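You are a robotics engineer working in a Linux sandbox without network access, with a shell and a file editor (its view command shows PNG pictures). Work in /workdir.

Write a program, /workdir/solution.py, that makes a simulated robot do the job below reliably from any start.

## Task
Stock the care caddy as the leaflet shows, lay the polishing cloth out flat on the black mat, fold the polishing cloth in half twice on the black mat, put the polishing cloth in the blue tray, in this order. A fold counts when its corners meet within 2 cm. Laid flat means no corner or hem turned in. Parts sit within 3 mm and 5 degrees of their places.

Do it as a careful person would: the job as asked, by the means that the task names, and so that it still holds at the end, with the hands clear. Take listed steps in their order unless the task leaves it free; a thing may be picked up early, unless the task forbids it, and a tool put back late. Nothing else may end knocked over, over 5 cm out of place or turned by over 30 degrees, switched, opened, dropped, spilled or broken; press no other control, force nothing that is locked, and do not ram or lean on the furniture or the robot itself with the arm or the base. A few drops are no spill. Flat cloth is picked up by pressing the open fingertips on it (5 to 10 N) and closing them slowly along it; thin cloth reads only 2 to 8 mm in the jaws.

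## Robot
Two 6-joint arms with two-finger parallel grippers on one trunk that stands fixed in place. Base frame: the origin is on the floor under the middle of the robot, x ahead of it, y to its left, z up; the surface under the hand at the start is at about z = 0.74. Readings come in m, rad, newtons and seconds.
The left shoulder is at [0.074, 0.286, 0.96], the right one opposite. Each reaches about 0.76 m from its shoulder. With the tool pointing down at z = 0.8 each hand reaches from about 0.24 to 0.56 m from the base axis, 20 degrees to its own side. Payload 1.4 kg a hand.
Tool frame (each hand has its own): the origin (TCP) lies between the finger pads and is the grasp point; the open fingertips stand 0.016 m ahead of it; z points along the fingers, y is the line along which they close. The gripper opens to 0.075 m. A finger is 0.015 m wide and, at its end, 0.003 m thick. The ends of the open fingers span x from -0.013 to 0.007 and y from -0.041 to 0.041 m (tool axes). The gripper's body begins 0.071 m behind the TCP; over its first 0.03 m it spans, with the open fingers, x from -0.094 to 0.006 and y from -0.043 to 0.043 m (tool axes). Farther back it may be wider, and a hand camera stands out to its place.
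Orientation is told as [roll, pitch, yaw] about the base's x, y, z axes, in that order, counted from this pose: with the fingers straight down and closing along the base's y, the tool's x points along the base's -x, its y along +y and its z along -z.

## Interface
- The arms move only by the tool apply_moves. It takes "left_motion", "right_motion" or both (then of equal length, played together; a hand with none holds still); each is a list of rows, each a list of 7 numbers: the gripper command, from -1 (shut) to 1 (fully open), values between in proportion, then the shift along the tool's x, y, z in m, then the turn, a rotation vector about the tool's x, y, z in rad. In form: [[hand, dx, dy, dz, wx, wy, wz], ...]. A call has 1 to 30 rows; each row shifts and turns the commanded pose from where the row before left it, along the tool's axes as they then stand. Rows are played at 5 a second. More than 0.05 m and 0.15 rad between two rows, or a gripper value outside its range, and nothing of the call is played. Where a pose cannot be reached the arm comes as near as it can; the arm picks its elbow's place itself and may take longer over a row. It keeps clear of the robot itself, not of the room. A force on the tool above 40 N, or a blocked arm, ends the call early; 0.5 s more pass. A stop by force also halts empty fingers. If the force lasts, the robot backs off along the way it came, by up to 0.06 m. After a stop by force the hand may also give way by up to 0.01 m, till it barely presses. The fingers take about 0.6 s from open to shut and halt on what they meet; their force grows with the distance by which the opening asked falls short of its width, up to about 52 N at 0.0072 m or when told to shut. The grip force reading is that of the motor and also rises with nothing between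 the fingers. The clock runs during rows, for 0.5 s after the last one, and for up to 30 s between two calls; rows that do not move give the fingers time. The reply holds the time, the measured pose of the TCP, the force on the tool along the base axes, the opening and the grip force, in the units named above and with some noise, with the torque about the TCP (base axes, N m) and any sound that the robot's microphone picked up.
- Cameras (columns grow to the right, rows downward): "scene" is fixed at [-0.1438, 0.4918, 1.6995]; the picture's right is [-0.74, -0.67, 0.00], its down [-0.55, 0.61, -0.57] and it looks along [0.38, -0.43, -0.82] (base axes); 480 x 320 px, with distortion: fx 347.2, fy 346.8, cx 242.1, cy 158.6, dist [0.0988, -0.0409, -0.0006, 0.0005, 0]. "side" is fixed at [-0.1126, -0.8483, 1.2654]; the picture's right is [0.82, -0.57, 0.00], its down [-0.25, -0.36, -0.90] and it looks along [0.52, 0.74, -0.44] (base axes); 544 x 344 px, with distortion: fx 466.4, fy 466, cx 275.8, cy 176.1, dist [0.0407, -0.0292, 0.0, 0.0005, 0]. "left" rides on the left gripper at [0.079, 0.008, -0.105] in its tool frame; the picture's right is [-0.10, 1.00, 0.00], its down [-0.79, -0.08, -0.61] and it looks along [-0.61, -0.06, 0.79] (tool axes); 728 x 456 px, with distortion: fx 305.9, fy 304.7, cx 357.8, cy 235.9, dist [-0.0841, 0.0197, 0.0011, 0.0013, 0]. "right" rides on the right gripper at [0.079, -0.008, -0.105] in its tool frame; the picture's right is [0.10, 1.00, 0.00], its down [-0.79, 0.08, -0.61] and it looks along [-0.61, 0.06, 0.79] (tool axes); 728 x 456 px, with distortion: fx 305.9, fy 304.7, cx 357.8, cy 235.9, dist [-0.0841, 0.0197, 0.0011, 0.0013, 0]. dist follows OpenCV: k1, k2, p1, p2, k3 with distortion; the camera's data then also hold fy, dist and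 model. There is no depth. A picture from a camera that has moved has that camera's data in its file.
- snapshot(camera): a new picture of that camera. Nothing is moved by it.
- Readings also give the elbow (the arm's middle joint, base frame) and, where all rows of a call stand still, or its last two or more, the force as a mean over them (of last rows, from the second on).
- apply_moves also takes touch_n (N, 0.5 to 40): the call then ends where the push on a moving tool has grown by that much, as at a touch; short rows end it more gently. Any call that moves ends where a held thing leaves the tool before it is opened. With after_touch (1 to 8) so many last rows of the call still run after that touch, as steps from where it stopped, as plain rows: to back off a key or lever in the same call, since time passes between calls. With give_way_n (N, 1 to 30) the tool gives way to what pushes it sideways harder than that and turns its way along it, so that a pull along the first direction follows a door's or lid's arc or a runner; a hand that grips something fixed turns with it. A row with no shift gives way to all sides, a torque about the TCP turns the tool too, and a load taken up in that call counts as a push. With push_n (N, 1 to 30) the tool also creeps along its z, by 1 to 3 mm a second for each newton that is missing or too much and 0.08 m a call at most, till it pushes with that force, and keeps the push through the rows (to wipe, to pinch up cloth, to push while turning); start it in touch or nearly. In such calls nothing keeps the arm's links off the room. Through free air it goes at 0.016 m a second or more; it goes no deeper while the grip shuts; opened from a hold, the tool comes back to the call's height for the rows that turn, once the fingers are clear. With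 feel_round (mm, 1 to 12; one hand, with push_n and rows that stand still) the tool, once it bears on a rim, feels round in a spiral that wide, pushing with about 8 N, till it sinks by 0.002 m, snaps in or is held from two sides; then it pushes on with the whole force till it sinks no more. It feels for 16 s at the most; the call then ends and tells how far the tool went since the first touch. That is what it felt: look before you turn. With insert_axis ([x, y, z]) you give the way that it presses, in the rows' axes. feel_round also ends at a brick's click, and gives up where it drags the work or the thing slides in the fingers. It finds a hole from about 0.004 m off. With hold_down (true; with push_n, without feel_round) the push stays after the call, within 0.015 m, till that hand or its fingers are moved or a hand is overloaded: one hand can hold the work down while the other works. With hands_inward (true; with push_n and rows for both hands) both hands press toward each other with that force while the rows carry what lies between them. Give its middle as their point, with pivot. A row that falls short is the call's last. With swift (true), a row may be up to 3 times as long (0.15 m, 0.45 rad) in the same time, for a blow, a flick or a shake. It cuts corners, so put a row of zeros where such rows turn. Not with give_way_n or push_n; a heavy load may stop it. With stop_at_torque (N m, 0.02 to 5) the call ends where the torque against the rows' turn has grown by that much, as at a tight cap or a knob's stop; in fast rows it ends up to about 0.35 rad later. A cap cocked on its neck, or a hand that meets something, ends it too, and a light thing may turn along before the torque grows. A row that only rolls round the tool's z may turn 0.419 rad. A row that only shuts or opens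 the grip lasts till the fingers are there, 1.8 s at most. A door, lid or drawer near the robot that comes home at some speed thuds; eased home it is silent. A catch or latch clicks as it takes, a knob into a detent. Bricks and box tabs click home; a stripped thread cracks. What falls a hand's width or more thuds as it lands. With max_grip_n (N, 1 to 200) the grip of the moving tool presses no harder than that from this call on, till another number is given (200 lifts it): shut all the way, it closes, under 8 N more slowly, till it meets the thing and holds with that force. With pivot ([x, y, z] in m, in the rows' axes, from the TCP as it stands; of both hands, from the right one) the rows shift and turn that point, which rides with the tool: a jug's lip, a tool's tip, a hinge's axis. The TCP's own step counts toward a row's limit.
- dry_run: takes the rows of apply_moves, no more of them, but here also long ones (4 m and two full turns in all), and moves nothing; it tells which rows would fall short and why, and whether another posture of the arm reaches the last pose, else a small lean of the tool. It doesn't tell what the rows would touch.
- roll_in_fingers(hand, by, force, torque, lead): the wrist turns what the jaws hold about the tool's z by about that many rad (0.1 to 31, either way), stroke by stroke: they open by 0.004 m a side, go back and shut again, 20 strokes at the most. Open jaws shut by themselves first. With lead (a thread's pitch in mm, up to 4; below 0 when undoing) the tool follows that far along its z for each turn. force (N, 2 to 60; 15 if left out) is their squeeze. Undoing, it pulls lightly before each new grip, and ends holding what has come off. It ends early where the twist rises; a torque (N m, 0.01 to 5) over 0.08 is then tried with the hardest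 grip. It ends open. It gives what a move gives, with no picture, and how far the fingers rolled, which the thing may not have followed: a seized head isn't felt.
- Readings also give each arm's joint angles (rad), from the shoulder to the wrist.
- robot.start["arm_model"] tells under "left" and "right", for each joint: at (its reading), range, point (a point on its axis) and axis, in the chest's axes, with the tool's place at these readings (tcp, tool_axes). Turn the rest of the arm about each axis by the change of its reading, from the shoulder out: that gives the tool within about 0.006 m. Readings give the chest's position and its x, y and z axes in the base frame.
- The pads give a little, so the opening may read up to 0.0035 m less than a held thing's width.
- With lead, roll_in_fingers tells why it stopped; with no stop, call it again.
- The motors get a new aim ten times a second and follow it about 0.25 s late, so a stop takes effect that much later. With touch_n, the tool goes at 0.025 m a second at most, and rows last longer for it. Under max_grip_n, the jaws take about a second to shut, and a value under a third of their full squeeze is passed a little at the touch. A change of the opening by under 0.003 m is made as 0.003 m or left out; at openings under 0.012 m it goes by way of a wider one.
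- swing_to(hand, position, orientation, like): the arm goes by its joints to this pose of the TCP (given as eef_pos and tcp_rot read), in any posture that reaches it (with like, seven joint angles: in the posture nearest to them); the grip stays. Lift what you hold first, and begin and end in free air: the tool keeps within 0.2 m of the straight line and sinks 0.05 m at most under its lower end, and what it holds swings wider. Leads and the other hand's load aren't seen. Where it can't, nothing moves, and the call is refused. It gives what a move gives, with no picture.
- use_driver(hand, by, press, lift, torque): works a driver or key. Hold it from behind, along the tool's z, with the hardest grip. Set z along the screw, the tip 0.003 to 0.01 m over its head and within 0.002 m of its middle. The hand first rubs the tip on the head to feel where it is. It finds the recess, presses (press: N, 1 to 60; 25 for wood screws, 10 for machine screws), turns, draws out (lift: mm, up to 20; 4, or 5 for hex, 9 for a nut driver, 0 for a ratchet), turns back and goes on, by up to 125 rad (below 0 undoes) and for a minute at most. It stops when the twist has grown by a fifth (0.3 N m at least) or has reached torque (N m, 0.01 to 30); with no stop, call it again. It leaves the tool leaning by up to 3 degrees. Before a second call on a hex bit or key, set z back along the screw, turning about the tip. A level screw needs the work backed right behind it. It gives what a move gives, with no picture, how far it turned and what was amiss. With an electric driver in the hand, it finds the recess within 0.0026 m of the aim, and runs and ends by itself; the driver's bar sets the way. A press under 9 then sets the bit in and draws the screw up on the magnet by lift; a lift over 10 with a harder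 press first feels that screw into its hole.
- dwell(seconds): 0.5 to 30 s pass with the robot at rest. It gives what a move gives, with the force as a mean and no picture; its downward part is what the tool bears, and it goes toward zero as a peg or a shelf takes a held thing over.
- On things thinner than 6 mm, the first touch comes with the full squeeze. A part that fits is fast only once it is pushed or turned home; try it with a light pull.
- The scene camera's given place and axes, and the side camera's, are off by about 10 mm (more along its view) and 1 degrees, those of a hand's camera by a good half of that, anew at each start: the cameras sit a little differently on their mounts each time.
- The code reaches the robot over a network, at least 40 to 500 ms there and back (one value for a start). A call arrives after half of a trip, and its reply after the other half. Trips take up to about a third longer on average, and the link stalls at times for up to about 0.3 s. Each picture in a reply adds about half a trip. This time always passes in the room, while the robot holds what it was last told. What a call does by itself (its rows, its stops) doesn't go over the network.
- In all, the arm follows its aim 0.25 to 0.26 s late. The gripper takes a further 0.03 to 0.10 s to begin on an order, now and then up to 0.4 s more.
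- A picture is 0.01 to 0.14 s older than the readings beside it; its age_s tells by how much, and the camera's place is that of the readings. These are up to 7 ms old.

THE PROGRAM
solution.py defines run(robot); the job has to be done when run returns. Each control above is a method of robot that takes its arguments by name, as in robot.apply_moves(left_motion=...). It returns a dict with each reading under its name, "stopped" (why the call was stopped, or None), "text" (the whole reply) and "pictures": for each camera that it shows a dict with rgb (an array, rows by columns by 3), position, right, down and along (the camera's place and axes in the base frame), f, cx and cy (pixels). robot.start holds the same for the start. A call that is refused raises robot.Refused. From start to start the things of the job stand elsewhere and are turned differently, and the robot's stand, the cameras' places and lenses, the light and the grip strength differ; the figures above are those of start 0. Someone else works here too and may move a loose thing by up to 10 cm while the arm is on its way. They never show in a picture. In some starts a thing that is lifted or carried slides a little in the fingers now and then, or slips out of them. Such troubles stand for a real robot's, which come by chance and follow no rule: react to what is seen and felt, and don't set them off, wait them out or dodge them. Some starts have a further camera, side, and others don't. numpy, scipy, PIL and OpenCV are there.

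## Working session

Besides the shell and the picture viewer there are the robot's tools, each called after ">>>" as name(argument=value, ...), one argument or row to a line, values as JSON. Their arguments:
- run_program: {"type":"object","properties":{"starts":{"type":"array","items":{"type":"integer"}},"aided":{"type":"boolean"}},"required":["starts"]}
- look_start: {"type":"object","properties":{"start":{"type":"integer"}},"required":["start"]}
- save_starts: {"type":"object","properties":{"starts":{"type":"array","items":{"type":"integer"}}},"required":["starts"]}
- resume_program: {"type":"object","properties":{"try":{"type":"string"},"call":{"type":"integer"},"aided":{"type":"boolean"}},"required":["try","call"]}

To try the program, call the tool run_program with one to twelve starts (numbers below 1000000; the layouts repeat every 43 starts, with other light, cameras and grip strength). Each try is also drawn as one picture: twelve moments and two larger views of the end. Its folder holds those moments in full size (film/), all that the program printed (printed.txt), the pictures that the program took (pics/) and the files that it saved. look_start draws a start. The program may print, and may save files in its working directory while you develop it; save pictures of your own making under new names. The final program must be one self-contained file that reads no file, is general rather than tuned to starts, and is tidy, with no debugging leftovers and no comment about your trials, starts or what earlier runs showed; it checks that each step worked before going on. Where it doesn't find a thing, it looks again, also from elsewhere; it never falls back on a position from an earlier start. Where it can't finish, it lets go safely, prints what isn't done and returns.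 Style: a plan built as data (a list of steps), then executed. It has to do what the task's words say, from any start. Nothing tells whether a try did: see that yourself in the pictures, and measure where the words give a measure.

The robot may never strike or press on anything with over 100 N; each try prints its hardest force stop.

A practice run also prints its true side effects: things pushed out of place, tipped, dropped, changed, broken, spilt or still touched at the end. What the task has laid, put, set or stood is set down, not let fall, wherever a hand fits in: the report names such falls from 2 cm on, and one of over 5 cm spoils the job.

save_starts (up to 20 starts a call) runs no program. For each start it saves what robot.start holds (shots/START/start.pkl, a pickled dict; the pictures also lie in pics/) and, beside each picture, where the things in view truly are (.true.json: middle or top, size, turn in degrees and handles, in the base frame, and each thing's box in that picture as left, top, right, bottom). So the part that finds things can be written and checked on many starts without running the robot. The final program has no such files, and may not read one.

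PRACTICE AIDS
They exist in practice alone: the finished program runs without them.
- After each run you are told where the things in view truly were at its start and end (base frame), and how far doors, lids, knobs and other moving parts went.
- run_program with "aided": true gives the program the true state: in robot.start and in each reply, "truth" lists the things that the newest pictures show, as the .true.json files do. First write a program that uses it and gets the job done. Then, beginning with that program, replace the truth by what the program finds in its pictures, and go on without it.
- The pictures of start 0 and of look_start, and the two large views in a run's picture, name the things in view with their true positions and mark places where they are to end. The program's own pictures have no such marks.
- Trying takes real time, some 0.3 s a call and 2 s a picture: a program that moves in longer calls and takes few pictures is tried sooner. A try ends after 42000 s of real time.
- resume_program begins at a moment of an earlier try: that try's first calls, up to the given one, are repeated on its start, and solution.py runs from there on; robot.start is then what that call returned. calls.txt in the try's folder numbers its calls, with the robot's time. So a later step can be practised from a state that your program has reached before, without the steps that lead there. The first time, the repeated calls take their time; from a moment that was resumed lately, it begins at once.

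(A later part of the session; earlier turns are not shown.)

View /workdir/view/a.png

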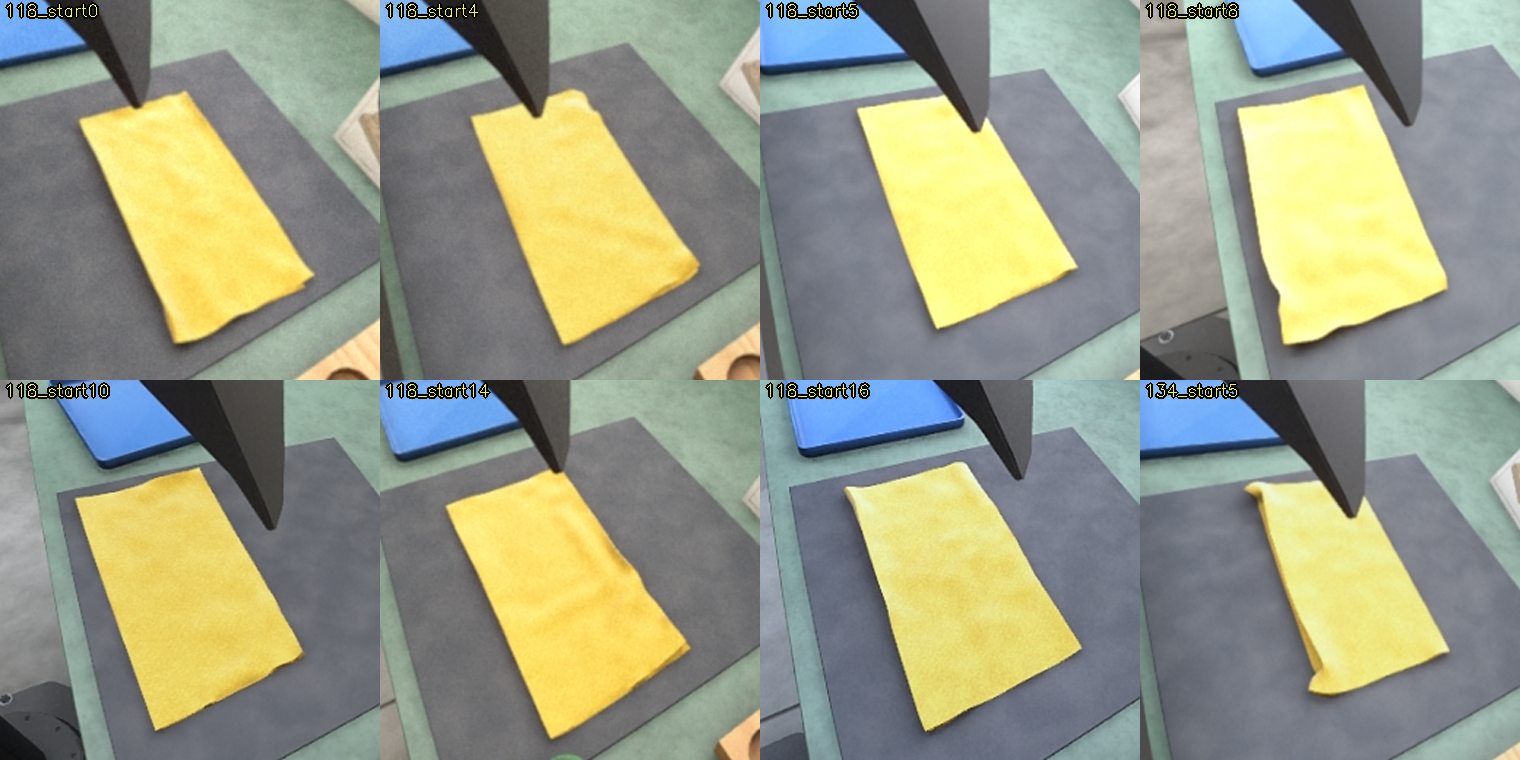

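```bash
cd /workdir; cat dev/x_r.py; cat dev/x_p.py
```

```text
R = math.radians
def page(point, inward, roll, lean=0.0):
    across = np.cross(UP, inward); yaw = heading(across) if across[0] > 0 else heading(-across)
    return with_tips_at(point, rot(np.multiply.outer(-np.asarray(roll), across)) @ tool_axes(yaw, lean))
def watch(h, side, name, B, o=None):
    t = _STATE['tag']; tag('st ' + name); [h.cell.look(s) for s in ([side] if isinstance(side, str) else side)]; tag(t); k = corners(); o = h.cell.tips(side if isinstance(side, str) else side[0]) if o is None else o
    say('   ST', name, *[f'{i}:' + I(B @ (k[i] - o)) for i in range(4)], 'w', I([h.hands[s].width*10 for s in SIDES]), 'top', I(TR()['top_z'] - MAT_Z))
def r1(h, W=70, W2=24, F=8.0, inset=10, roll=60, lean=10, depth=13, Wi=38, aside=0, stop=0, slack=0.12, r2=0.98, wipe=35, zend=14, zin=0.5, high=0.6, lead=35, short=17):
    cell, quad = h.cell, h.quad; side = 'left'; eye = SIDES
    W, W2, inset, depth, Wi, aside = [v/1000 for v in (W, W2, inset, depth, Wi, aside)]; roll, lean = R(roll), R(lean)
    ends = [at_height(quad.corners[i].mean(axis=0), MAT_Z) for i in ([2, 3], [0, 1])]; inward = unit(ends[1] - ends[0]); ahead = level(quad.yaw); B = np.array([ahead, inward, UP])
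    point = ends[0] + inset*inward
    pose = with_tips_at(point, tool_axes(heading(inward), h.on_table(side, point, [heading(inward)], W)[0]))
    cell.travel({side: cell.above(side, pose, 0.09), 'right': cell.stance('right', [0.3, quad.middle[1] - 0.33, 0.98], 0.9)}, {side: W}, rest=1)
    right, left, out = h.reaches(h.close_up(side, quad.middle, 0.2), point, inward); say('   aim', I([right, left, out]))
    point = point + (left - right)/2*np.cross(UP, inward) + (inset - out)*inward + aside*ahead; pose = with_tips_at(point, pose[:3, :3]); hem = point - inset*inward
    h.press({side: pose}, F); z0 = cell.tips(side)[2]
    cell.set_grips({side: grip_for(W2)}, round((W - W2)/0.007)); watch(h, side, 'hump', B, hem)
    cell.move({side: [raised(pose, 0.012), raised(pose, 0.045)]}, speed=0.1)
    n = math.sin(roll)*UP + math.cos(roll)*inward
    def at(d, z): return page(hem + d*inward + z*UP + (Wi/2 + 0.003)*n, inward, roll, lean)
    cell.travel({side: at(-0.03, 0.04)}, {side: Wi}); cell.move({side: at(-0.02, zin/1000 + 0.002)}, speed=0.12, rest=1); cell.rig.trim([side])
    watch(h, side, 'before', B, hem); say('   z0', I(z0 - MAT_Z), 'F', h.hands[side].force)
    cell.move({side: at(depth, zin/1000)}, speed=0.06, rest=1); say('   in', I(B @ (cell.tips(side) - tips_of(at(depth, zin/1000)))), 'F', h.hands[side].force)
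    cell.set_grips({side: -1.0}, 6); watch(h, side, 'shut', B, hem)
    if stop == 1 or not h.holds(side): return
    mid = at_height(hem + 0.139*inward, MAT_Z + 0.005); L = 0.139 - depth
    last = mid + (0.139 - short/1000)*inward + (zend/1000 - 0.005)*UP
    rolls = np.radians(np.arange(-60, 41, 5)); final = rolls[np.argmax(cell.room_at(side, page(last + 0.01*UP, inward, rolls, lean), 0.02) > 0.003)]; say('   final roll', round(math.degrees(final)))
    def arc(t):
        t = R(t); r = L*(1 - slack*math.sin(2*t)**2) if t < math.pi/2 else L*(1 - (1 - r2)*math.sin(t)**0.3)
        p = mid + r*(high*math.sin(t)*UP - math.cos(t)*inward); want = min(roll, math.pi/2 - t - R(lead)*math.sin(t))
        rolls = want + np.radians(np.arange(0, 120, 5)); ps = page(p, inward, rolls, lean)
        i = np.argmax(cell.room_at(side, ps, 0.01) > 0.003); _STATE.setdefault('rolls', []).append(round(math.degrees(rolls[i]))); return ps[i]
    h.carry({side: [arc(t) for t in (20, 35, 50)]}, 0.1); watch(h, 'right', 'up', B, cell.tips(side))
    h.carry({side: [arc(t) for t in (65, 80, 95)]}, 0.1); watch(h, 'right', 'top', B, cell.tips(side))
    h.carry({side: [arc(t) for t in (110, 125, 140)]}, 0.1); watch(h, 'right', 'down', B, cell.tips(side))
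    cell.travel({'right': cell.home('right')})
    h.carry({side: [arc(152), arc(163), page(last, inward, final, lean)]}, 0.08); watch(h, side, 'placed', B); say('   rolls', _STATE.pop('rolls'))
    cell.set_grips({side: grip_for(0.016)}, 3); cell.shift({side: wipe/1000*inward}, speed=0.06); h.lift_off([side])
def profile(cloth, corner, inward, along):
    off = cloth.outline[cloth.free] - corner; a, d = off @ along, off @ inward
    return [int(round(1000*d[m].min())) if m.any() else None for m in [(np.abs(a - s/1000) < 0.003) & (d < 0.05) for s in range(-5, 126, 6)]]
def hump1(h, side, ci, cj, W, W2, g=53, inset=10, F=8.0, keep=1.0):
    """hump on the hem from corner ci toward corner cj"""
    cell, quad = h.cell, h.quad; W, W2, g, inset = [v/1000 for v in (W, W2, g, inset)]
    corner = at_height(quad.corners[ci], MAT_Z); along = unit((quad.corners[cj] - quad.corners[ci])*[1, 1, 0]); inward = np.cross(UP, along); inward *= np.sign(inward @ quad.inwards[ci]); B = np.array([along, inward, UP]); yaw = heading(inward)
    p = corner + g*along + inset*inward; pose = with_tips_at(p, tool_axes(yaw, h.on_table(side, p, [yaw], W)[0]))
    h.hover({side: pose}, W, 0.06)
    cloth = h.close_up(side, corner + 0.05*along, 0.12); seen = cloth.corner(corner, quad.inwards[ci]); say('HUMP', side, ci, cj, I([W, W2]), 'seen', None if seen is None else I(B @ (seen - corner)))
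    if seen is not None: pose = shifted(pose, (seen - corner)*[1, 1, 0]); corner = at_height(seen, MAT_Z)
    say('   before', profile(cloth, corner, inward, along)); k0 = corners()
    h.press({side: pose}, F)
    cell.rig.play({side: [(shifted(h.hands[side].goal, keep*(W - w)/2*along), grip_for(w) if w > 0.004 else -1.0) for w in np.linspace(W, W2, round((W - W2)/0.007) + 1)[1:]]})
    tag(f'st shut {W*1000:.0f} {W2*1000:.0f}'); cell.look(side); i = np.argmin(np.linalg.norm(k0 - corner, axis=1)); say('   shut', I(B @ (corners()[i] - k0[i])), 'w', I(h.hands[side].width), 'tips', I(B @ (cell.tips(side) - corner)))
    pose = shifted(pose, keep*(W - W2)/2*along)
    cell.move({side: raised(pose, 0.010)}, speed=0.1, persist=True)
    if W2 < 0.02: cell.set_grips({side: grip_for(0.03)}, 2)
    cell.move({side: raised(pose, 0.04)}, speed=0.1, persist=True); cell.move({side: raised(pose, 0.06)}, {side: 1.0}, rest=2)
    tag(f'st free'); cloth = h.close_up(side, corner + 0.05*along, 0.12); tag('do')
    say('   after ', profile(cloth, corner, inward, along)); say('   moved', I(B @ (corners()[i] - k0[i])), 'top', I(TR()['top_z'] - MAT_Z))
def facing(point, inward, turn, roll, lean):
    return with_tips_at(point, rot(np.multiply.outer(-np.asarray(roll), np.cross(UP, inward))) @ tool_axes(heading(inward) + turn, lean))
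def edge1(h, ci, bite, W=40, g=10, F=7.0, roll=2, keep=0.0, stages=(0.55, 0.25), rise=0, lean=None):
    """edge pinch across the near or far hem at corner ci"""
    cell, quad = h.cell, h.quad; side = h.CORNER_HANDS[ci]; hand = h.hands[side]; name = f'{ci} b{bite} W{W} g{g}'; bite, W, g = bite/1000, W/1000, g/1000
    ahead = level(quad.yaw); along = -hand.sign*np.cross(UP, ahead); way = 1 if ci in (0, 3) else -1; inward = way*ahead; B = np.array([inward, along, UP])
    corner = at_height(quad.corners[ci], MAT_Z)
    def pose_for(corner, roll, lean): return facing(corner + (g + 0.0025)*along + (bite + 0.0025 - W/2)*inward, ahead, -hand.sign*math.pi/2, way*R(roll), lean)
    lean = next(l for l in np.radians([0, 8, 16, 24, 32]) if min(cell.room_at(side, raised(pose_for(corner, r, l), z), W) for r in (roll, roll - rise) for z in (0, 0.04)) > 0.002) if lean is None else R(lean)
    h.hover({side: pose_for(corner, roll, lean)}, W, 0.06)
    cloth = h.close_up(side, corner, 0.12); seen = cloth.corner(corner, quad.inwards[ci]); tip = cloth.outermost(corner, -quad.inwards[ci])
    say('EDGE', name, 'lean', round(math.degrees(lean)), 'seen', None if seen is None else I(B @ (seen - corner)), 'tip', None if tip is None else I(B @ (tip - corner)))
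    corner = at_height(tip if tip is not None else corner, MAT_Z); pose = pose_for(corner, roll, lean); k0 = corners(); i = np.argmin(np.linalg.norm(k0 - corner, axis=1))
    h.press({side: pose}, F); g0 = hand.goal; t0 = cell.tips(side); tag('st ' + name); cell.look(side); last = W
    for share in stages + (0,):
        ws = np.linspace(last, share*W, max(2, round((last - share*W)/0.006)) + 1)[1:]; last = share*W
        cell.rig.play({side: [(shifted(g0, keep*(W - w)/2*inward), grip_for(w)) for w in ws]})
        tag(f'st {share}'); cell.look(side); say('   w', I(hand.width*10), f'corner {i}', I(B @ (corners()[i] - k0[i])), 'tips', I(B @ (cell.tips(side) - t0)), 'F', hand.force)
    cell.move({side: raised(pose, 0.025)}, speed=0.1, persist=True); tag('st up'); cell.look(side); say('   up', I(B @ (corners()[i] - k0[i] - cell.tips(side) + t0)), 'w', I(hand.width*10))
    cell.move({side: raised(pose, 0.008)}, speed=0.1, persist=True); cell.set_grips({side: grip_for(0.02)}, 2); cell.shift({side: -0.03*inward}, speed=0.08); h.lift_off([side]); tag('do')
def m1(h, W=45, F=7.0, inset=17, lay=None, stops=(), wipe=25, speed=0.13):
    cell, quad = h.cell, h.quad; W, inset = W/1000, inset/1000; h.HEM_WIDTH = W; B = np.eye(3)
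    if lay: h.FIRST_LAYING = [(a/1000, b/1000) for a, b in lay]
    hems = {side: quad.corners[h.HEMS[side]].mean(axis=0) for side in SIDES}
    team = h.pick(h.teams({side: h.hem_tracks(side, at_height(hems[side] + inset*unit(quad.middle - hems[side]), MAT_Z)) for side in SIDES}, 8))
    h.hover({t.side: t.poses[0] for t in team}, W, 0.11)
    h.pinch_middles(team, W, F, inset, tries=1)
    spare = (apart(*[cell.tips(side) for side in SIDES]) - apart(*[t.grasp.point for t in team]))/2
    ways = {t.side: [shifted(pose, -spare*t.grasp.inward) for pose in t.poses[1:]] for t in team}; last = 0
    for n in tuple(stops) + (len(ways['left']),):
        h.carry({s: w[last:n] for s, w in ways.items()}, speed); last = n
        watch(h, SIDES, f'{n}', B, at_height((cell.tips('left') + cell.tips('right'))/2, MAT_Z)); say('      tips z', I([cell.tips(s)[2] - MAT_Z for s in SIDES]))
    h.let_go(dict.fromkeys(SIDES, level(0.0)), wipe=wipe/1000)
def page(point, inward, roll, lean=0.0):
    across = np.cross(UP, inward); yaw = heading(across) if across[0] > 0 else heading(-across)
    return with_tips_at(point, rot(np.multiply.outer(-np.asarray(roll), across)) @ tool_axes(yaw, lean))
def watch(h, side, name, B, o=None):
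    t = _STATE['tag']; tag('st ' + name); h.cell.look(side); tag(t); k = corners(); o = h.cell.tips(side) if o is None else o
    say('   ST', name, *[f'{i}:' + I(B @ (k[i] - o)) for i in range(4)], 'w', I([h.hands[s].width for s in SIDES]))
def p1(h, e=1, W=70, W2=48, F=10.0, inset=10, roll=60, lean=10, depth=13, Wi=38, aside=0, stop=0, slack=0.12, r2=0.98, wipe=35, zend=14, zin=0.5, high=1.0, twist=0, lead=0, short=17):
    cell, quad, R = h.cell, h.quad, math.radians; side = 'left' if e > 0 else 'right'; eye = side
    W, W2, inset, depth, Wi, aside = [v/1000 for v in (W, W2, inset, depth, Wi, aside)]; roll, lean = R(roll), R(lean)
    ends = [at_height(quad.corners[i].mean(axis=0), MAT_Z) for i in ([2, 3], [0, 1])][::e]; inward = unit(ends[1] - ends[0]); ahead = level(quad.yaw); B = np.array([ahead, inward, UP])
    point = ends[0] + inset*inward
    pose = with_tips_at(point, tool_axes(heading(inward), h.on_table(side, point, [heading(inward)], W)[0]))
    h.hover({side: pose}, W, 0.09)
    right, left, out = h.reaches(h.close_up(side, quad.middle, 0.2), point, inward); say('   aim', I([right, left, out]))
    point = point + (left - right)/2*np.cross(UP, inward) + (inset - out)*inward + aside*ahead; pose = with_tips_at(point, pose[:3, :3]); hem = point - inset*inward
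    h.press({side: pose}, F); z0 = cell.tips(side)[2]
    cell.set_grips({side: grip_for(W2)}, round((W - W2)/0.007)); watch(h, eye, 'hump', B, hem)
    cell.move({side: [raised(pose, 0.012), raised(pose, 0.045)]}, speed=0.1)
    n = math.sin(roll)*UP + math.cos(roll)*inward
    def at(d, z): return page(hem + d*inward + z*UP + (Wi/2 + 0.003)*n, inward, roll, lean)
    cell.travel({side: at(-0.03, 0.04)}, {side: Wi}); cell.move({side: at(-0.02, zin/1000 + 0.002)}, speed=0.12, rest=1); cell.rig.trim([side])
    watch(h, eye, 'before', B, hem); say('   z0', I(z0 - MAT_Z), 'top', I(TR()['top_z'] - MAT_Z), 'F', h.hands[side].force)
    cell.move({side: at(depth, zin/1000)}, speed=0.06, rest=1); say('   in', I(B @ (cell.tips(side) - tips_of(at(depth, zin/1000)))), 'F', h.hands[side].force)
    pass
    cell.set_grips({side: -1.0}, 6); watch(h, eye, 'shut', B, hem)
    if stop == 1 or not h.holds(side): return
    mid = at_height(hem + 0.139*inward, MAT_Z + 0.005); L = 0.139 - depth
    last = mid + (0.139 - short/1000)*inward + (zend/1000 - 0.005)*UP
    rolls = np.radians(np.arange(-60, 41, 5)); final = rolls[np.argmax(cell.room_at(side, page(last + 0.01*UP, inward, rolls, lean), 0.02) > 0.003)]; say('   final roll', round(math.degrees(final)))
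    def arc(t):
        t = R(t); r = L*(1 - slack*math.sin(2*t)**2) if t < math.pi/2 else L*(1 - (1 - r2)*math.sin(t)**0.3)
        p = mid + r*(high*math.sin(t)*UP - math.cos(t)*inward); want = min(roll, math.pi/2 - t - R(lead)*math.sin(t))
        rolls = want + np.radians(np.arange(0, 120, 5)); ps = page(p, inward, rolls, lean) @ nudge([0, 0, 0, 0, 0, -e*R(twist)*math.sin(t)**0.5])
        i = np.argmax(cell.room_at(side, ps, 0.01) > 0.003); _STATE.setdefault('rolls', []).append(round(math.degrees(rolls[i]))); return ps[i]
    h.carry({side: [arc(t) for t in (20, 35, 50)]}, 0.1); watch(h, eye, 'up', B)
    h.carry({side: [arc(t) for t in (65, 80, 95)]}, 0.1); watch(h, eye, 'top', B)
    h.carry({side: [arc(t) for t in (110, 125, 140, 152)]}, 0.1); watch(h, eye, 'down', B)
    h.carry({side: [arc(163), page(last, inward, final, lean)]}, 0.08); watch(h, eye, 'placed', B); say('   rolls', _STATE.pop('rolls'))
    cell.set_grips({side: grip_for(0.016)}, 3); cell.shift({side: wipe/1000*inward}, speed=0.06); h.lift_off([side])
def p2(h, e=1, side='left', W=42, edge=7, F=10.0, lean=10, aside=0, high=0.6, lead=35, short=17, zend=11, op=44, wipe=70, zs=8, stop=0, slack=0.12, more=()):
    cell, quad, R = h.cell, h.quad, math.radians
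    W, edge, aside = [v/1000 for v in (W, edge, aside)]; lean = R(lean)
    ends = [at_height(quad.corners[i].mean(axis=0), MAT_Z) for i in ([2, 3], [0, 1])][::e]; inward = unit(ends[1] - ends[0]); ahead = level(quad.yaw); B = np.array([ahead, inward, UP])
    inset = edge + W/2; point = ends[0] + inset*inward; pose = page(point, inward, 0.0, lean)
    h.hover({side: pose}, W, 0.09)
    right, left, out = h.reaches(h.close_up(side, quad.middle, 0.2), point, inward); say('   aim', I([right, left, out]))
    point = point + (left - right)/2*np.cross(UP, inward) + (inset - out)*inward + aside*ahead; pose = with_tips_at(point, pose[:3, :3]); hem = point - (inset - 0.005)*inward
    watch(h, side, 'aim', B, hem)
    h.press({side: pose}, F); watch(h, side, 'press', B, hem)
    hand = h.hands[side]; g0 = hand.goal
    cell.rig.play({side: [(shifted(g0, (W - w)/2*inward*0.5), grip_for(w)) for w in np.linspace(W, 0.006, 6)[1:]] + [(shifted(g0, W/4*inward), -1.0)]})
    cell.move({side: raised(shifted(pose, W/4*inward), 0.015)}, {side: -1.0}, speed=0.1, persist=True); watch(h, side, 'shut', B)
    if stop == 1 or not h.holds(side): return
    mid = at_height(hem + 0.139*inward, MAT_Z + 0.005); L = 0.139 - 0.02
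    last = mid + (0.139 - short/1000)*inward + (zend/1000 - 0.005)*UP
    def fit(p, want):
        rolls = want + np.radians(np.arange(0, 120, 5)); ps = page(p, inward, rolls, lean)
        i = np.argmax(cell.room_at(side, ps, 0.01) > 0.003); _STATE.setdefault('rolls', []).append(round(math.degrees(rolls[i]))); return ps[i]
    def arc(t):
        t = R(t); r = L*(1 - slack*math.sin(2*t)**2) if t < math.pi/2 else L
        return fit(mid + r*(high*math.sin(t)*UP - math.cos(t)*inward), min(0, math.pi/2 - t - R(lead))*min(1, (math.pi - t)*1.5))
    h.carry({side: [arc(t) for t in (35, 50, 65, 80, 95)]}, 0.1); watch(h, side, 'top', B)
    h.carry({side: [arc(t) for t in (110, 125, 140, 152, 163)] + [fit(last, 0.0)]}, 0.1); watch(h, side, 'placed', B); say('   rolls', _STATE.pop('rolls'))
    cell.set_grips({side: grip_for(op/1000)}, 5); watch(h, side, 'open', B, last)
    cell.shift({side: (zs - zend)/1000*UP}); cell.shift({side: wipe/1000*inward}, speed=0.05); watch(h, side, 'wiped', B, last); h.lift_off([side])
def p3(h, roll=32, Wi=44, depth=10, keep=0.0, W=70, W2=30, F=10.0, inset=10, aside=-5, zin=0.5, lean=0):
    cell, quad, R = h.cell, h.quad, math.radians; side = 'left'
    W, W2, inset, depth, Wi, aside = [v/1000 for v in (W, W2, inset, depth, Wi, aside)]; roll, lean = R(roll), R(lean)
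    ends = [at_height(quad.corners[i].mean(axis=0), MAT_Z) for i in ([2, 3], [0, 1])]; inward = unit(ends[1] - ends[0]); ahead = level(quad.yaw); B = np.array([ahead, inward, UP])
    point = ends[0] + inset*inward
    pose = with_tips_at(point, tool_axes(heading(inward), h.on_table(side, point, [heading(inward)], W)[0]))
    h.hover({side: pose}, W, 0.09)
    right, left, out = h.reaches(h.close_up(side, quad.middle, 0.2), point, inward); say('   aim', I([right, left, out]))
    point = point + (left - right)/2*np.cross(UP, inward) + (inset - out)*inward + aside*ahead; pose = with_tips_at(point, pose[:3, :3]); hem = point - inset*inward
    h.press({side: pose}, F)
    cell.set_grips({side: grip_for(W2)}, round((W - W2)/0.007))
    cell.move({side: [raised(pose, 0.012), raised(pose, 0.045)]}, speed=0.1)
    n = math.sin(roll)*UP + math.cos(roll)*inward
    def at(d, z): return page(hem + d*inward + z*UP + (Wi/2 + 0.003)*n, inward, roll, lean)
    cell.travel({side: at(-0.03, 0.04)}, {side: Wi}); cell.move({side: at(-0.015, zin/1000 + 0.002)}, speed=0.12, rest=1); cell.rig.trim([side])
    say('   top', I(TR()['top_z'] - MAT_Z))
    cell.move({side: at(depth, zin/1000)}, speed=0.06, rest=1); watch(h, side, 'in', B, hem); say('   in', I(B @ (cell.tips(side) - tips_of(at(depth, zin/1000)))), 'top', I(TR()['top_z'] - MAT_Z))
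    g = h.hands[side].goal
    cell.rig.play({side: [(shifted(g, -keep*(Wi - w)/2*n), grip_for(w)) for w in np.linspace(Wi, 0, 7)[1:]]}); watch(h, side, 'shut', B, hem)
    cell.shift({side: 0.035*UP}, persist=True); watch(h, side, 'up', B, hem)
    cell.shift({side: -0.035*UP - 0.01*inward}, persist=True); cell.set_grips({side: grip_for(0.02)}, 2); cell.shift({side: -0.035*inward}); h.lift_off([side])
```

```bash
cd /workdir; cat src/l_folding.py; cat src/m_plan.py
```

```text
class Folding(Spreading):
    """Folding the flat cloth twice, each time by lifting its middle line and laying it down doubled, and putting it away."""

    # The way of the fingers as they lay a doubled cloth down, as (distance before the end, height).
    FIRST_LAYING = [(0.21, 0.185), (0.205, 0.135), (0.19, 0.115), (0.13, 0.105), (0.07, 0.06), (0.03, 0.025), (0.008, 0.012), (0, 0.004)]
    SECOND_LAYING = [(0.195, 0.15), (0.19, 0.105), (0.175, 0.09), (0.13, 0.075), (0.085, 0.045), (0.06, 0.025), (0.008, 0.016), (0, 0.008)]

    HEMS, HEM_WIDTH = {"left": [2, 3], "right": [0, 1]}, 0.045
    RIDGE_WIDTH, RIDGE_FIRST = 0.052, True

    def is_halved(self):
        quad = self.quad
        return self.on_mat() and quad.fill > 0.95 and 0.135 < quad.box.min() < 0.156 and 0.275 < quad.size[1] < 0.3

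    def is_bundle(self):
        """Whether the cloth has about the shape that two folds give it."""
        return 0.015 < self.seen.area < 0.024 and self.quad.fill > 0.78 and self.quad.box.max() < 0.18

    def is_quartered(self):
        return self.is_bundle() and self.on_mat() and self.quad.fill > 0.92 and self.quad.box.max() < 0.153

    def in_tray_axes(self, points):
        return apply(inverse(level_frame(self.cell.tray.place)), points)[..., :2]

    def is_over_tray(self):
        return self.is_bundle() and np.abs(self.in_tray_axes(self.seen.middle)).max() < 0.07

    def is_in_tray(self):
        return self.is_bundle() and np.abs(self.in_tray_axes(self.seen.outline)).max() < Tray.half[0] + 0.003

    def reaches(self, cloth, point, inward):
        """How far a close picture shows the cloth to reach from a point near its edge: to the right, to the left and outward."""
        offsets = cloth.outline[cloth.free] - point
        depth, aside = offsets @ inward, offsets @ np.cross(UP, inward)
        ends = [(np.abs(depth - 0.04) < 0.028) & (sign * aside > 0.06) for sign in (-1, 1)]
        if min(end.sum() for end in ends) < 15:
            raise Hindered("the ends of the cloth are not in view")
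        lines = [np.polyfit(depth[end], aside[end], 1) for end in ends]
        edge = (np.abs(aside) < 0.05) & (depth < 0.05)
        return [abs(offset) / math.hypot(1, slope) for slope, offset in lines] + [-np.median(depth[edge]) if edge.sum() > 10 else np.nan]

    def pinch_middles(self, tracks, width, force, inset, thickest=0.03, within=0.0045, tries=4):
        """Each hand pinches midway along its edge of the cloth, and sets the cloth down to try again if that is seen to be off."""
        cell, nudges = self.cell, dict.fromkeys((track.side for track in tracks), 0.0)
        for left_to_go in reversed(range(tries)):
            for track in tracks:
                inward, point = track.grasp.inward, tips_of(track.poses[0])
                right, left, out = self.reaches(self.close_up(track.side, self.quad.middle, 0.26), point, inward)
                track.poses[0] = shifted(track.poses[0], ((left - right) / 2 + nudges[track.side]) * np.cross(UP, inward)
                                         + np.nan_to_num(inset - out) * inward)
                aimed(self, track, right, left, out)
            held, missed = self.pinch({track.side: track.poses[0] for track in tracks}, width, force, 0.022), []
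            for track in tracks:
                right, left, _ = self.reaches(self.close_up(track.side, self.quad.middle, 0.26), cell.tips(track.side), track.grasp.inward)
                off = (right - left) / 2
                pinched(self, track, right, left, off)
                if track.side not in held or left_to_go and (abs(off) > within or right + left > 0.265 or self.hands[track.side].width > thickest):
                    nudges[track.side] -= np.clip(0.4 * off, -0.004, 0.004) * (track.side in held)
                    missed.append(track)
            if not missed:
                return
            tracks = missed
            cell.move({track.side: raised(track.poses[0], 0.006) for track in tracks}, speed=0.1, persist=True)
            cell.set_grips({track.side: grip_for(width) for track in tracks}, 5)
            cell.move({track.side: cell.above(track.side, track.poses[0], 0.08) for track in tracks}, rest=1)
        raise Hindered("the cloth did not come up in the fingers")

    def hem_tracks(self, side, point):
        """Tracks on which a hand lifts the cloth by this point of a side hem, and lays it down square to the robot."""
        cell, quad, sign = self.cell, self.quad, self.hands[side].sign
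        end = np.array([max(self.middle[0] - 0.135, 0.31), self.best_place()[1] + sign * (apart(point, quad.middle) + 0.003), MAT_Z])
        stations = [(point + rise * UP, quad.yaw) for rise in (0.07, 0.13, 0.18)] + [(end + [back, 0, rise], 0.0) for back, rise in self.FIRST_LAYING]
        tracks = []
        for askew, lean in itertools.product((0.0, 0.2, 0.4), (0.15, 0.27, 0.0)):
            turn = -sign * (math.pi / 2 - askew)
            first = with_tips_at(point, tool_axes(quad.yaw + turn, lean))
            if cell.room_at(side, first, self.HEM_WIDTH) > 0.002:
                poses = [cell.leaning(side, spot, tool_axes(yaw + turn, lean), width=0.01) for spot, yaw in stations]
                if not any(pose is None for pose in poses):
                    tracks.append(Track(side, Grasp(point, level(quad.yaw - sign * math.pi / 2)), 3 * askew + abs(lean - 0.15), [first] + poses))
        return tracks

    def fold_once(self):
        """Both hands lift the cloth by the middles of its side hems, and lay it down with the fold toward the robot."""
        hems = {side: self.quad.corners[self.HEMS[side]].mean(axis=0) for side in SIDES}
        team = self.pick(self.teams({side: self.hem_tracks(side, at_height(hems[side] + 0.017 * unit(self.quad.middle - hems[side]), MAT_Z))
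                                     for side in SIDES}, 8))
        self.hover({track.side: track.poses[0] for track in team}, self.HEM_WIDTH, 0.11)
        self.pinch_middles(team, self.HEM_WIDTH, self.FORCE, 0.017)
        spare = (apart(*[self.cell.tips(side) for side in SIDES]) - apart(*[track.grasp.point for track in team])) / 2
        self.carry({track.side: [shifted(pose, -spare * track.grasp.inward) for pose in track.poses[1:]] for track in team})
        self.let_go(dict.fromkeys(SIDES, level(0.0)), wipe=0.025)

    def doubling(self, sides, points, yaw):
        """The track on which a hand that can pinch at all these points lifts the halved cloth by the last, and lays it down to the left."""
        point, teams = points[-1], []
        end = np.array([point[0], self.middle[1] + 0.1, MAT_Z])
        stations = [(point + rise * UP, 0.0) for rise in (0.06, 0.11, 0.15)] + [(end + [0, -back, rise], 1.0) for back, rise in self.SECOND_LAYING]
        for side in sides:
            lean = self.on_table(side, points, [yaw], self.RIDGE_WIDTH)[0]
            if np.isfinite(lean):
                teams += self.teams({side: [self.track(side, Grasp(point, level(yaw)), (abs(lean), yaw, lean), stations, -yaw)]})
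        return self.pick(teams, self.RIDGE_WIDTH)[0]

    def raise_ridge(self, side, pose, inward):
        """Pinches the middle of the first fold, where both layers come up together, so that a ridge stays standing across the cloth."""
        cell, track = self.cell, Track(side, Grasp(tips_of(pose), inward), 0.0, [pose])
        self.hover({side: pose}, self.RIDGE_WIDTH, 0.11)
        self.pinch_middles([track], self.RIDGE_WIDTH, 10.0, 0.018, 0.0058, tries=3)
        cell.move({side: [raised(track.poses[0], 0.04), raised(track.poses[0], 0.018)]}, speed=0.12, persist=True)
        cell.set_grips({side: grip_for(0.04)}, 3)
        cell.move({side: cell.above(side, track.poses[0], 0.1)})

    def fold_again(self):
        """One hand lifts the halved cloth by a ridge across its middle, and lays it down with the new fold to the left."""
        quad, ahead = self.quad, level(self.quad.yaw)
        middle = at_height(quad.middle, MAT_Z)
        near = middle - (quad.size[0] / 2 - 0.018) * ahead
        track = self.doubling(SIDES, [near, middle], quad.yaw)
        side = track.side; say('   side', side, 'lean', round(math.degrees(math.acos(-track.poses[0][2, 2]))), 'ridge first', self.RIDGE_FIRST)
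        if self.RIDGE_FIRST:
            self.raise_ridge(side, shifted(track.poses[0], near - middle), ahead)
        self.hover({side: track.poses[0]}, self.RIDGE_WIDTH, 0.11)
        self.pinch_middles([track], self.RIDGE_WIDTH, 3.0 if self.RIDGE_FIRST else 10.0, quad.size[0] / 2, 0.0058, tries=3)
        self.carry({side: track.poses[1:5]}); stage(self, side, 'hang')
        self.carry({side: track.poses[5:]}); stage(self, side, 'laid')
        self.let_go({side: level(-math.pi / 2)}, wipe=0.025)

    def square_up(self, width=0.07):
        """Closes the fingers part way on the stack of corners from both sides, which pushes the layers into line."""
        corner, inward = self.quad.corners[1], self.quad.inwards[1]
        cell, point = self.cell, at_height(corner + 0.017 * inward, MAT_Z)
        teams = [team for side in SIDES for team in self.teams(
            {side: [self.track(side, Grasp(point, inward), option, []) for option in self.options(side, point, heading(inward), width)
                    if abs(wrap(option[1] - heading(inward), math.pi)) < 0.3]})]
        track, = self.pick(teams, width)
        self.hover({track.side: track.poses[0]}, width)
        tip = self.tip_in(self.close_up(track.side, corner), corner, -inward)
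        self.press({track.side: shifted(track.poses[0], (tip - corner) * [1, 1, 0] - 0.003 * inward)}, 6.0)
        cell.set_grips({track.side: grip_for(0.016)}, round(width / 0.009))
        cell.set_grips({track.side: grip_for(0.045)}, 3)
        self.lift_off([track.side])

    def find_tray(self):
        view = self.cell.look_at("left", self.cell.tray.place, 0.04, 0.26)
        self.cell.tray = self.cell.find(Tray, "left", [view], ndimage.binary_dilation(view.cached(clothiness) > 0.7, iterations=4))
        return view

    def find_in_tray(self):
        view = self.find_tray()
        self.seen = self.look_round(at_height(self.cell.tray.place, MAT_Z), [view])
        if self.seen.area < 0.006 or not self.seen.free.all():
            return self.find()
        self.quad = Quad(self.seen)

    def centre_in_tray(self):
        middle = at_height(self.cell.tray.place, MAT_Z)
        off = (self.seen.middle - middle) * [1, 1, 0]
        self.drag(["left"], self.seen.middle - 0.035 * unit(off), -off)

    def put_away(self):
        """The left hand takes the folded cloth by the corner where both folds meet, and draws it over the rim into the tray."""
        cell, side, quad = self.cell, "left", self.quad
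        self.find_tray()
        corner, outward = quad.corners[3], -quad.inwards[3]
        grasp, tracks = Grasp(at_height(corner - 0.026 * outward, MAT_Z), -outward), []
        options = self.options(side, grasp.point, heading(outward), 0.06)[:8]
        for way in level(wrap(cell.tray.place[2], math.pi / 2) + np.radians([135, 45])):
            end, turn = at_height(cell.tray.place, MAT_Z) + 0.073 * way + 0.012 * np.sign(way[0]) * np.cross(UP, way), wrap(heading(way) - heading(outward))
            stations = [(grasp.point + share * (end - 0.09 * way - grasp.point) + rise * UP, share)
                        for share, rise in ((0.15, 0.05), (0.6, 0.055), (1.0, 0.055))]
            stations += [(end - back * way + rise * UP, 1.0) for back, rise in ((0.04, 0.04), (0.005, 0.025), (0.0, 0.008))]
            tracks += [self.track(side, grasp, (cost + 0.6 * abs(turn), yaw, lean), stations, turn) for cost, yaw, lean in options]
        track, = self.pick(self.teams({side: tracks}), 0.03); say('   tray turn', round(math.degrees(track.turn)), 'cost', round(track.cost, 2))
        self.hover({side: track.poses[0]}, 0.06)
        tip = self.tip_in(self.close_up(side, corner), corner, outward)
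        if not self.pinch({side: shifted(track.poses[0], (tip + 0.004 * outward - corner) * [1, 1, 0])}, 0.06, 6.0, 0.025):
            raise Hindered("the cloth did not come up in the fingers")
        self.carry({side: track.poses[1:]})
        self.let_go({side: np.zeros(3)}, 0.03)


def always():
    return True


@dataclasses.dataclass
class Step:
    """A step of the job. Each try does the first of its actions whose condition holds, and then looks."""

    name: str
    actions: list
    done: Callable
    tries: int
    look: Callable = always
    put_down: Callable = always
    fall_back: "Step" = None


def make_plan(cell):
    stocking, cloth = Stocking(cell), Folding(cell)
    flat = Step("lay the polishing cloth out flat on the black mat", [(always, cloth.spread)],
                cloth.is_flat, 32, cloth.find, cloth.put_down)
    return [
        Step("find the black mat, the care caddy and the blue tray", [(always, cell.survey)], lambda: cell.caddy is not None, 2),
        *[Step(f"stand the {part.name} in its hole in the care caddy", [(always, partial(stocking.stock, part))],
               partial(stocking.has_stocked, part), 9, put_down=stocking.put_down) for part in PARTS],
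        Step("find the polishing cloth", [(always, cloth.find)], lambda: cloth.quad is not None, 2),
        flat,
        Step("fold the polishing cloth in half", [(cloth.is_flat, cloth.fold_once)],
             cloth.is_halved, 2, cloth.find, cloth.put_down, flat),
        Step("fold the polishing cloth in half again", [(cloth.is_halved, cloth.fold_again), (cloth.is_bundle, cloth.square_up)],
             cloth.is_quartered, 4, cloth.find, cloth.put_down, flat),
        Step("put the polishing cloth in the blue tray", [(cloth.is_over_tray, cloth.centre_in_tray), (cloth.is_bundle, cloth.put_away)],
             cloth.is_in_tray, 4, cloth.find_in_tray, cloth.put_down, flat),
        Step("draw the hands clear", [(always, cell.withdraw)], cell.is_withdrawn, 2),
    ]


def carry_out(step, mishaps):
    """Tries a step till it is seen to be done; true if it is."""
    for _ in range(step.tries):
        action = next((action for applies, action in step.actions if applies()), None)
        if step.done() or action is None:
            break
        begin(step)
        try:
            action()
        except mishaps as mishap:
            print(f"{step.name}: {mishap}"); say('MISHAP', mishap, short_trace() if not isinstance(mishap, Trouble) else '')
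            step.put_down()
        tag('over'); step.look(); after(step)
    return step.done()


def run(robot):
    cell = Cell(robot)
    plan, mishaps = make_plan(cell), (Trouble, robot.Refused, ValueError, IndexError)
    index, fresh_starts = first_step(plan), 4
    try:
        while index < len(plan):
            step = plan[index]
            if carry_out(step, mishaps):
                index += 1
            elif step.fall_back and fresh_starts:
                index, fresh_starts = plan.index(step.fall_back), fresh_starts - 1; say('FALL BACK')
            else:
                raise Trouble("a step could not be finished")
    except mishaps as mishap:
        print(f"Stopped, since {mishap}. Not done: " + "; ".join(step.name for step in plan[index:-1])); say('STOPPED', mishap, short_trace())
        with contextlib.suppress(*mishaps):
            plan[index].put_down()
            cell.withdraw()
```

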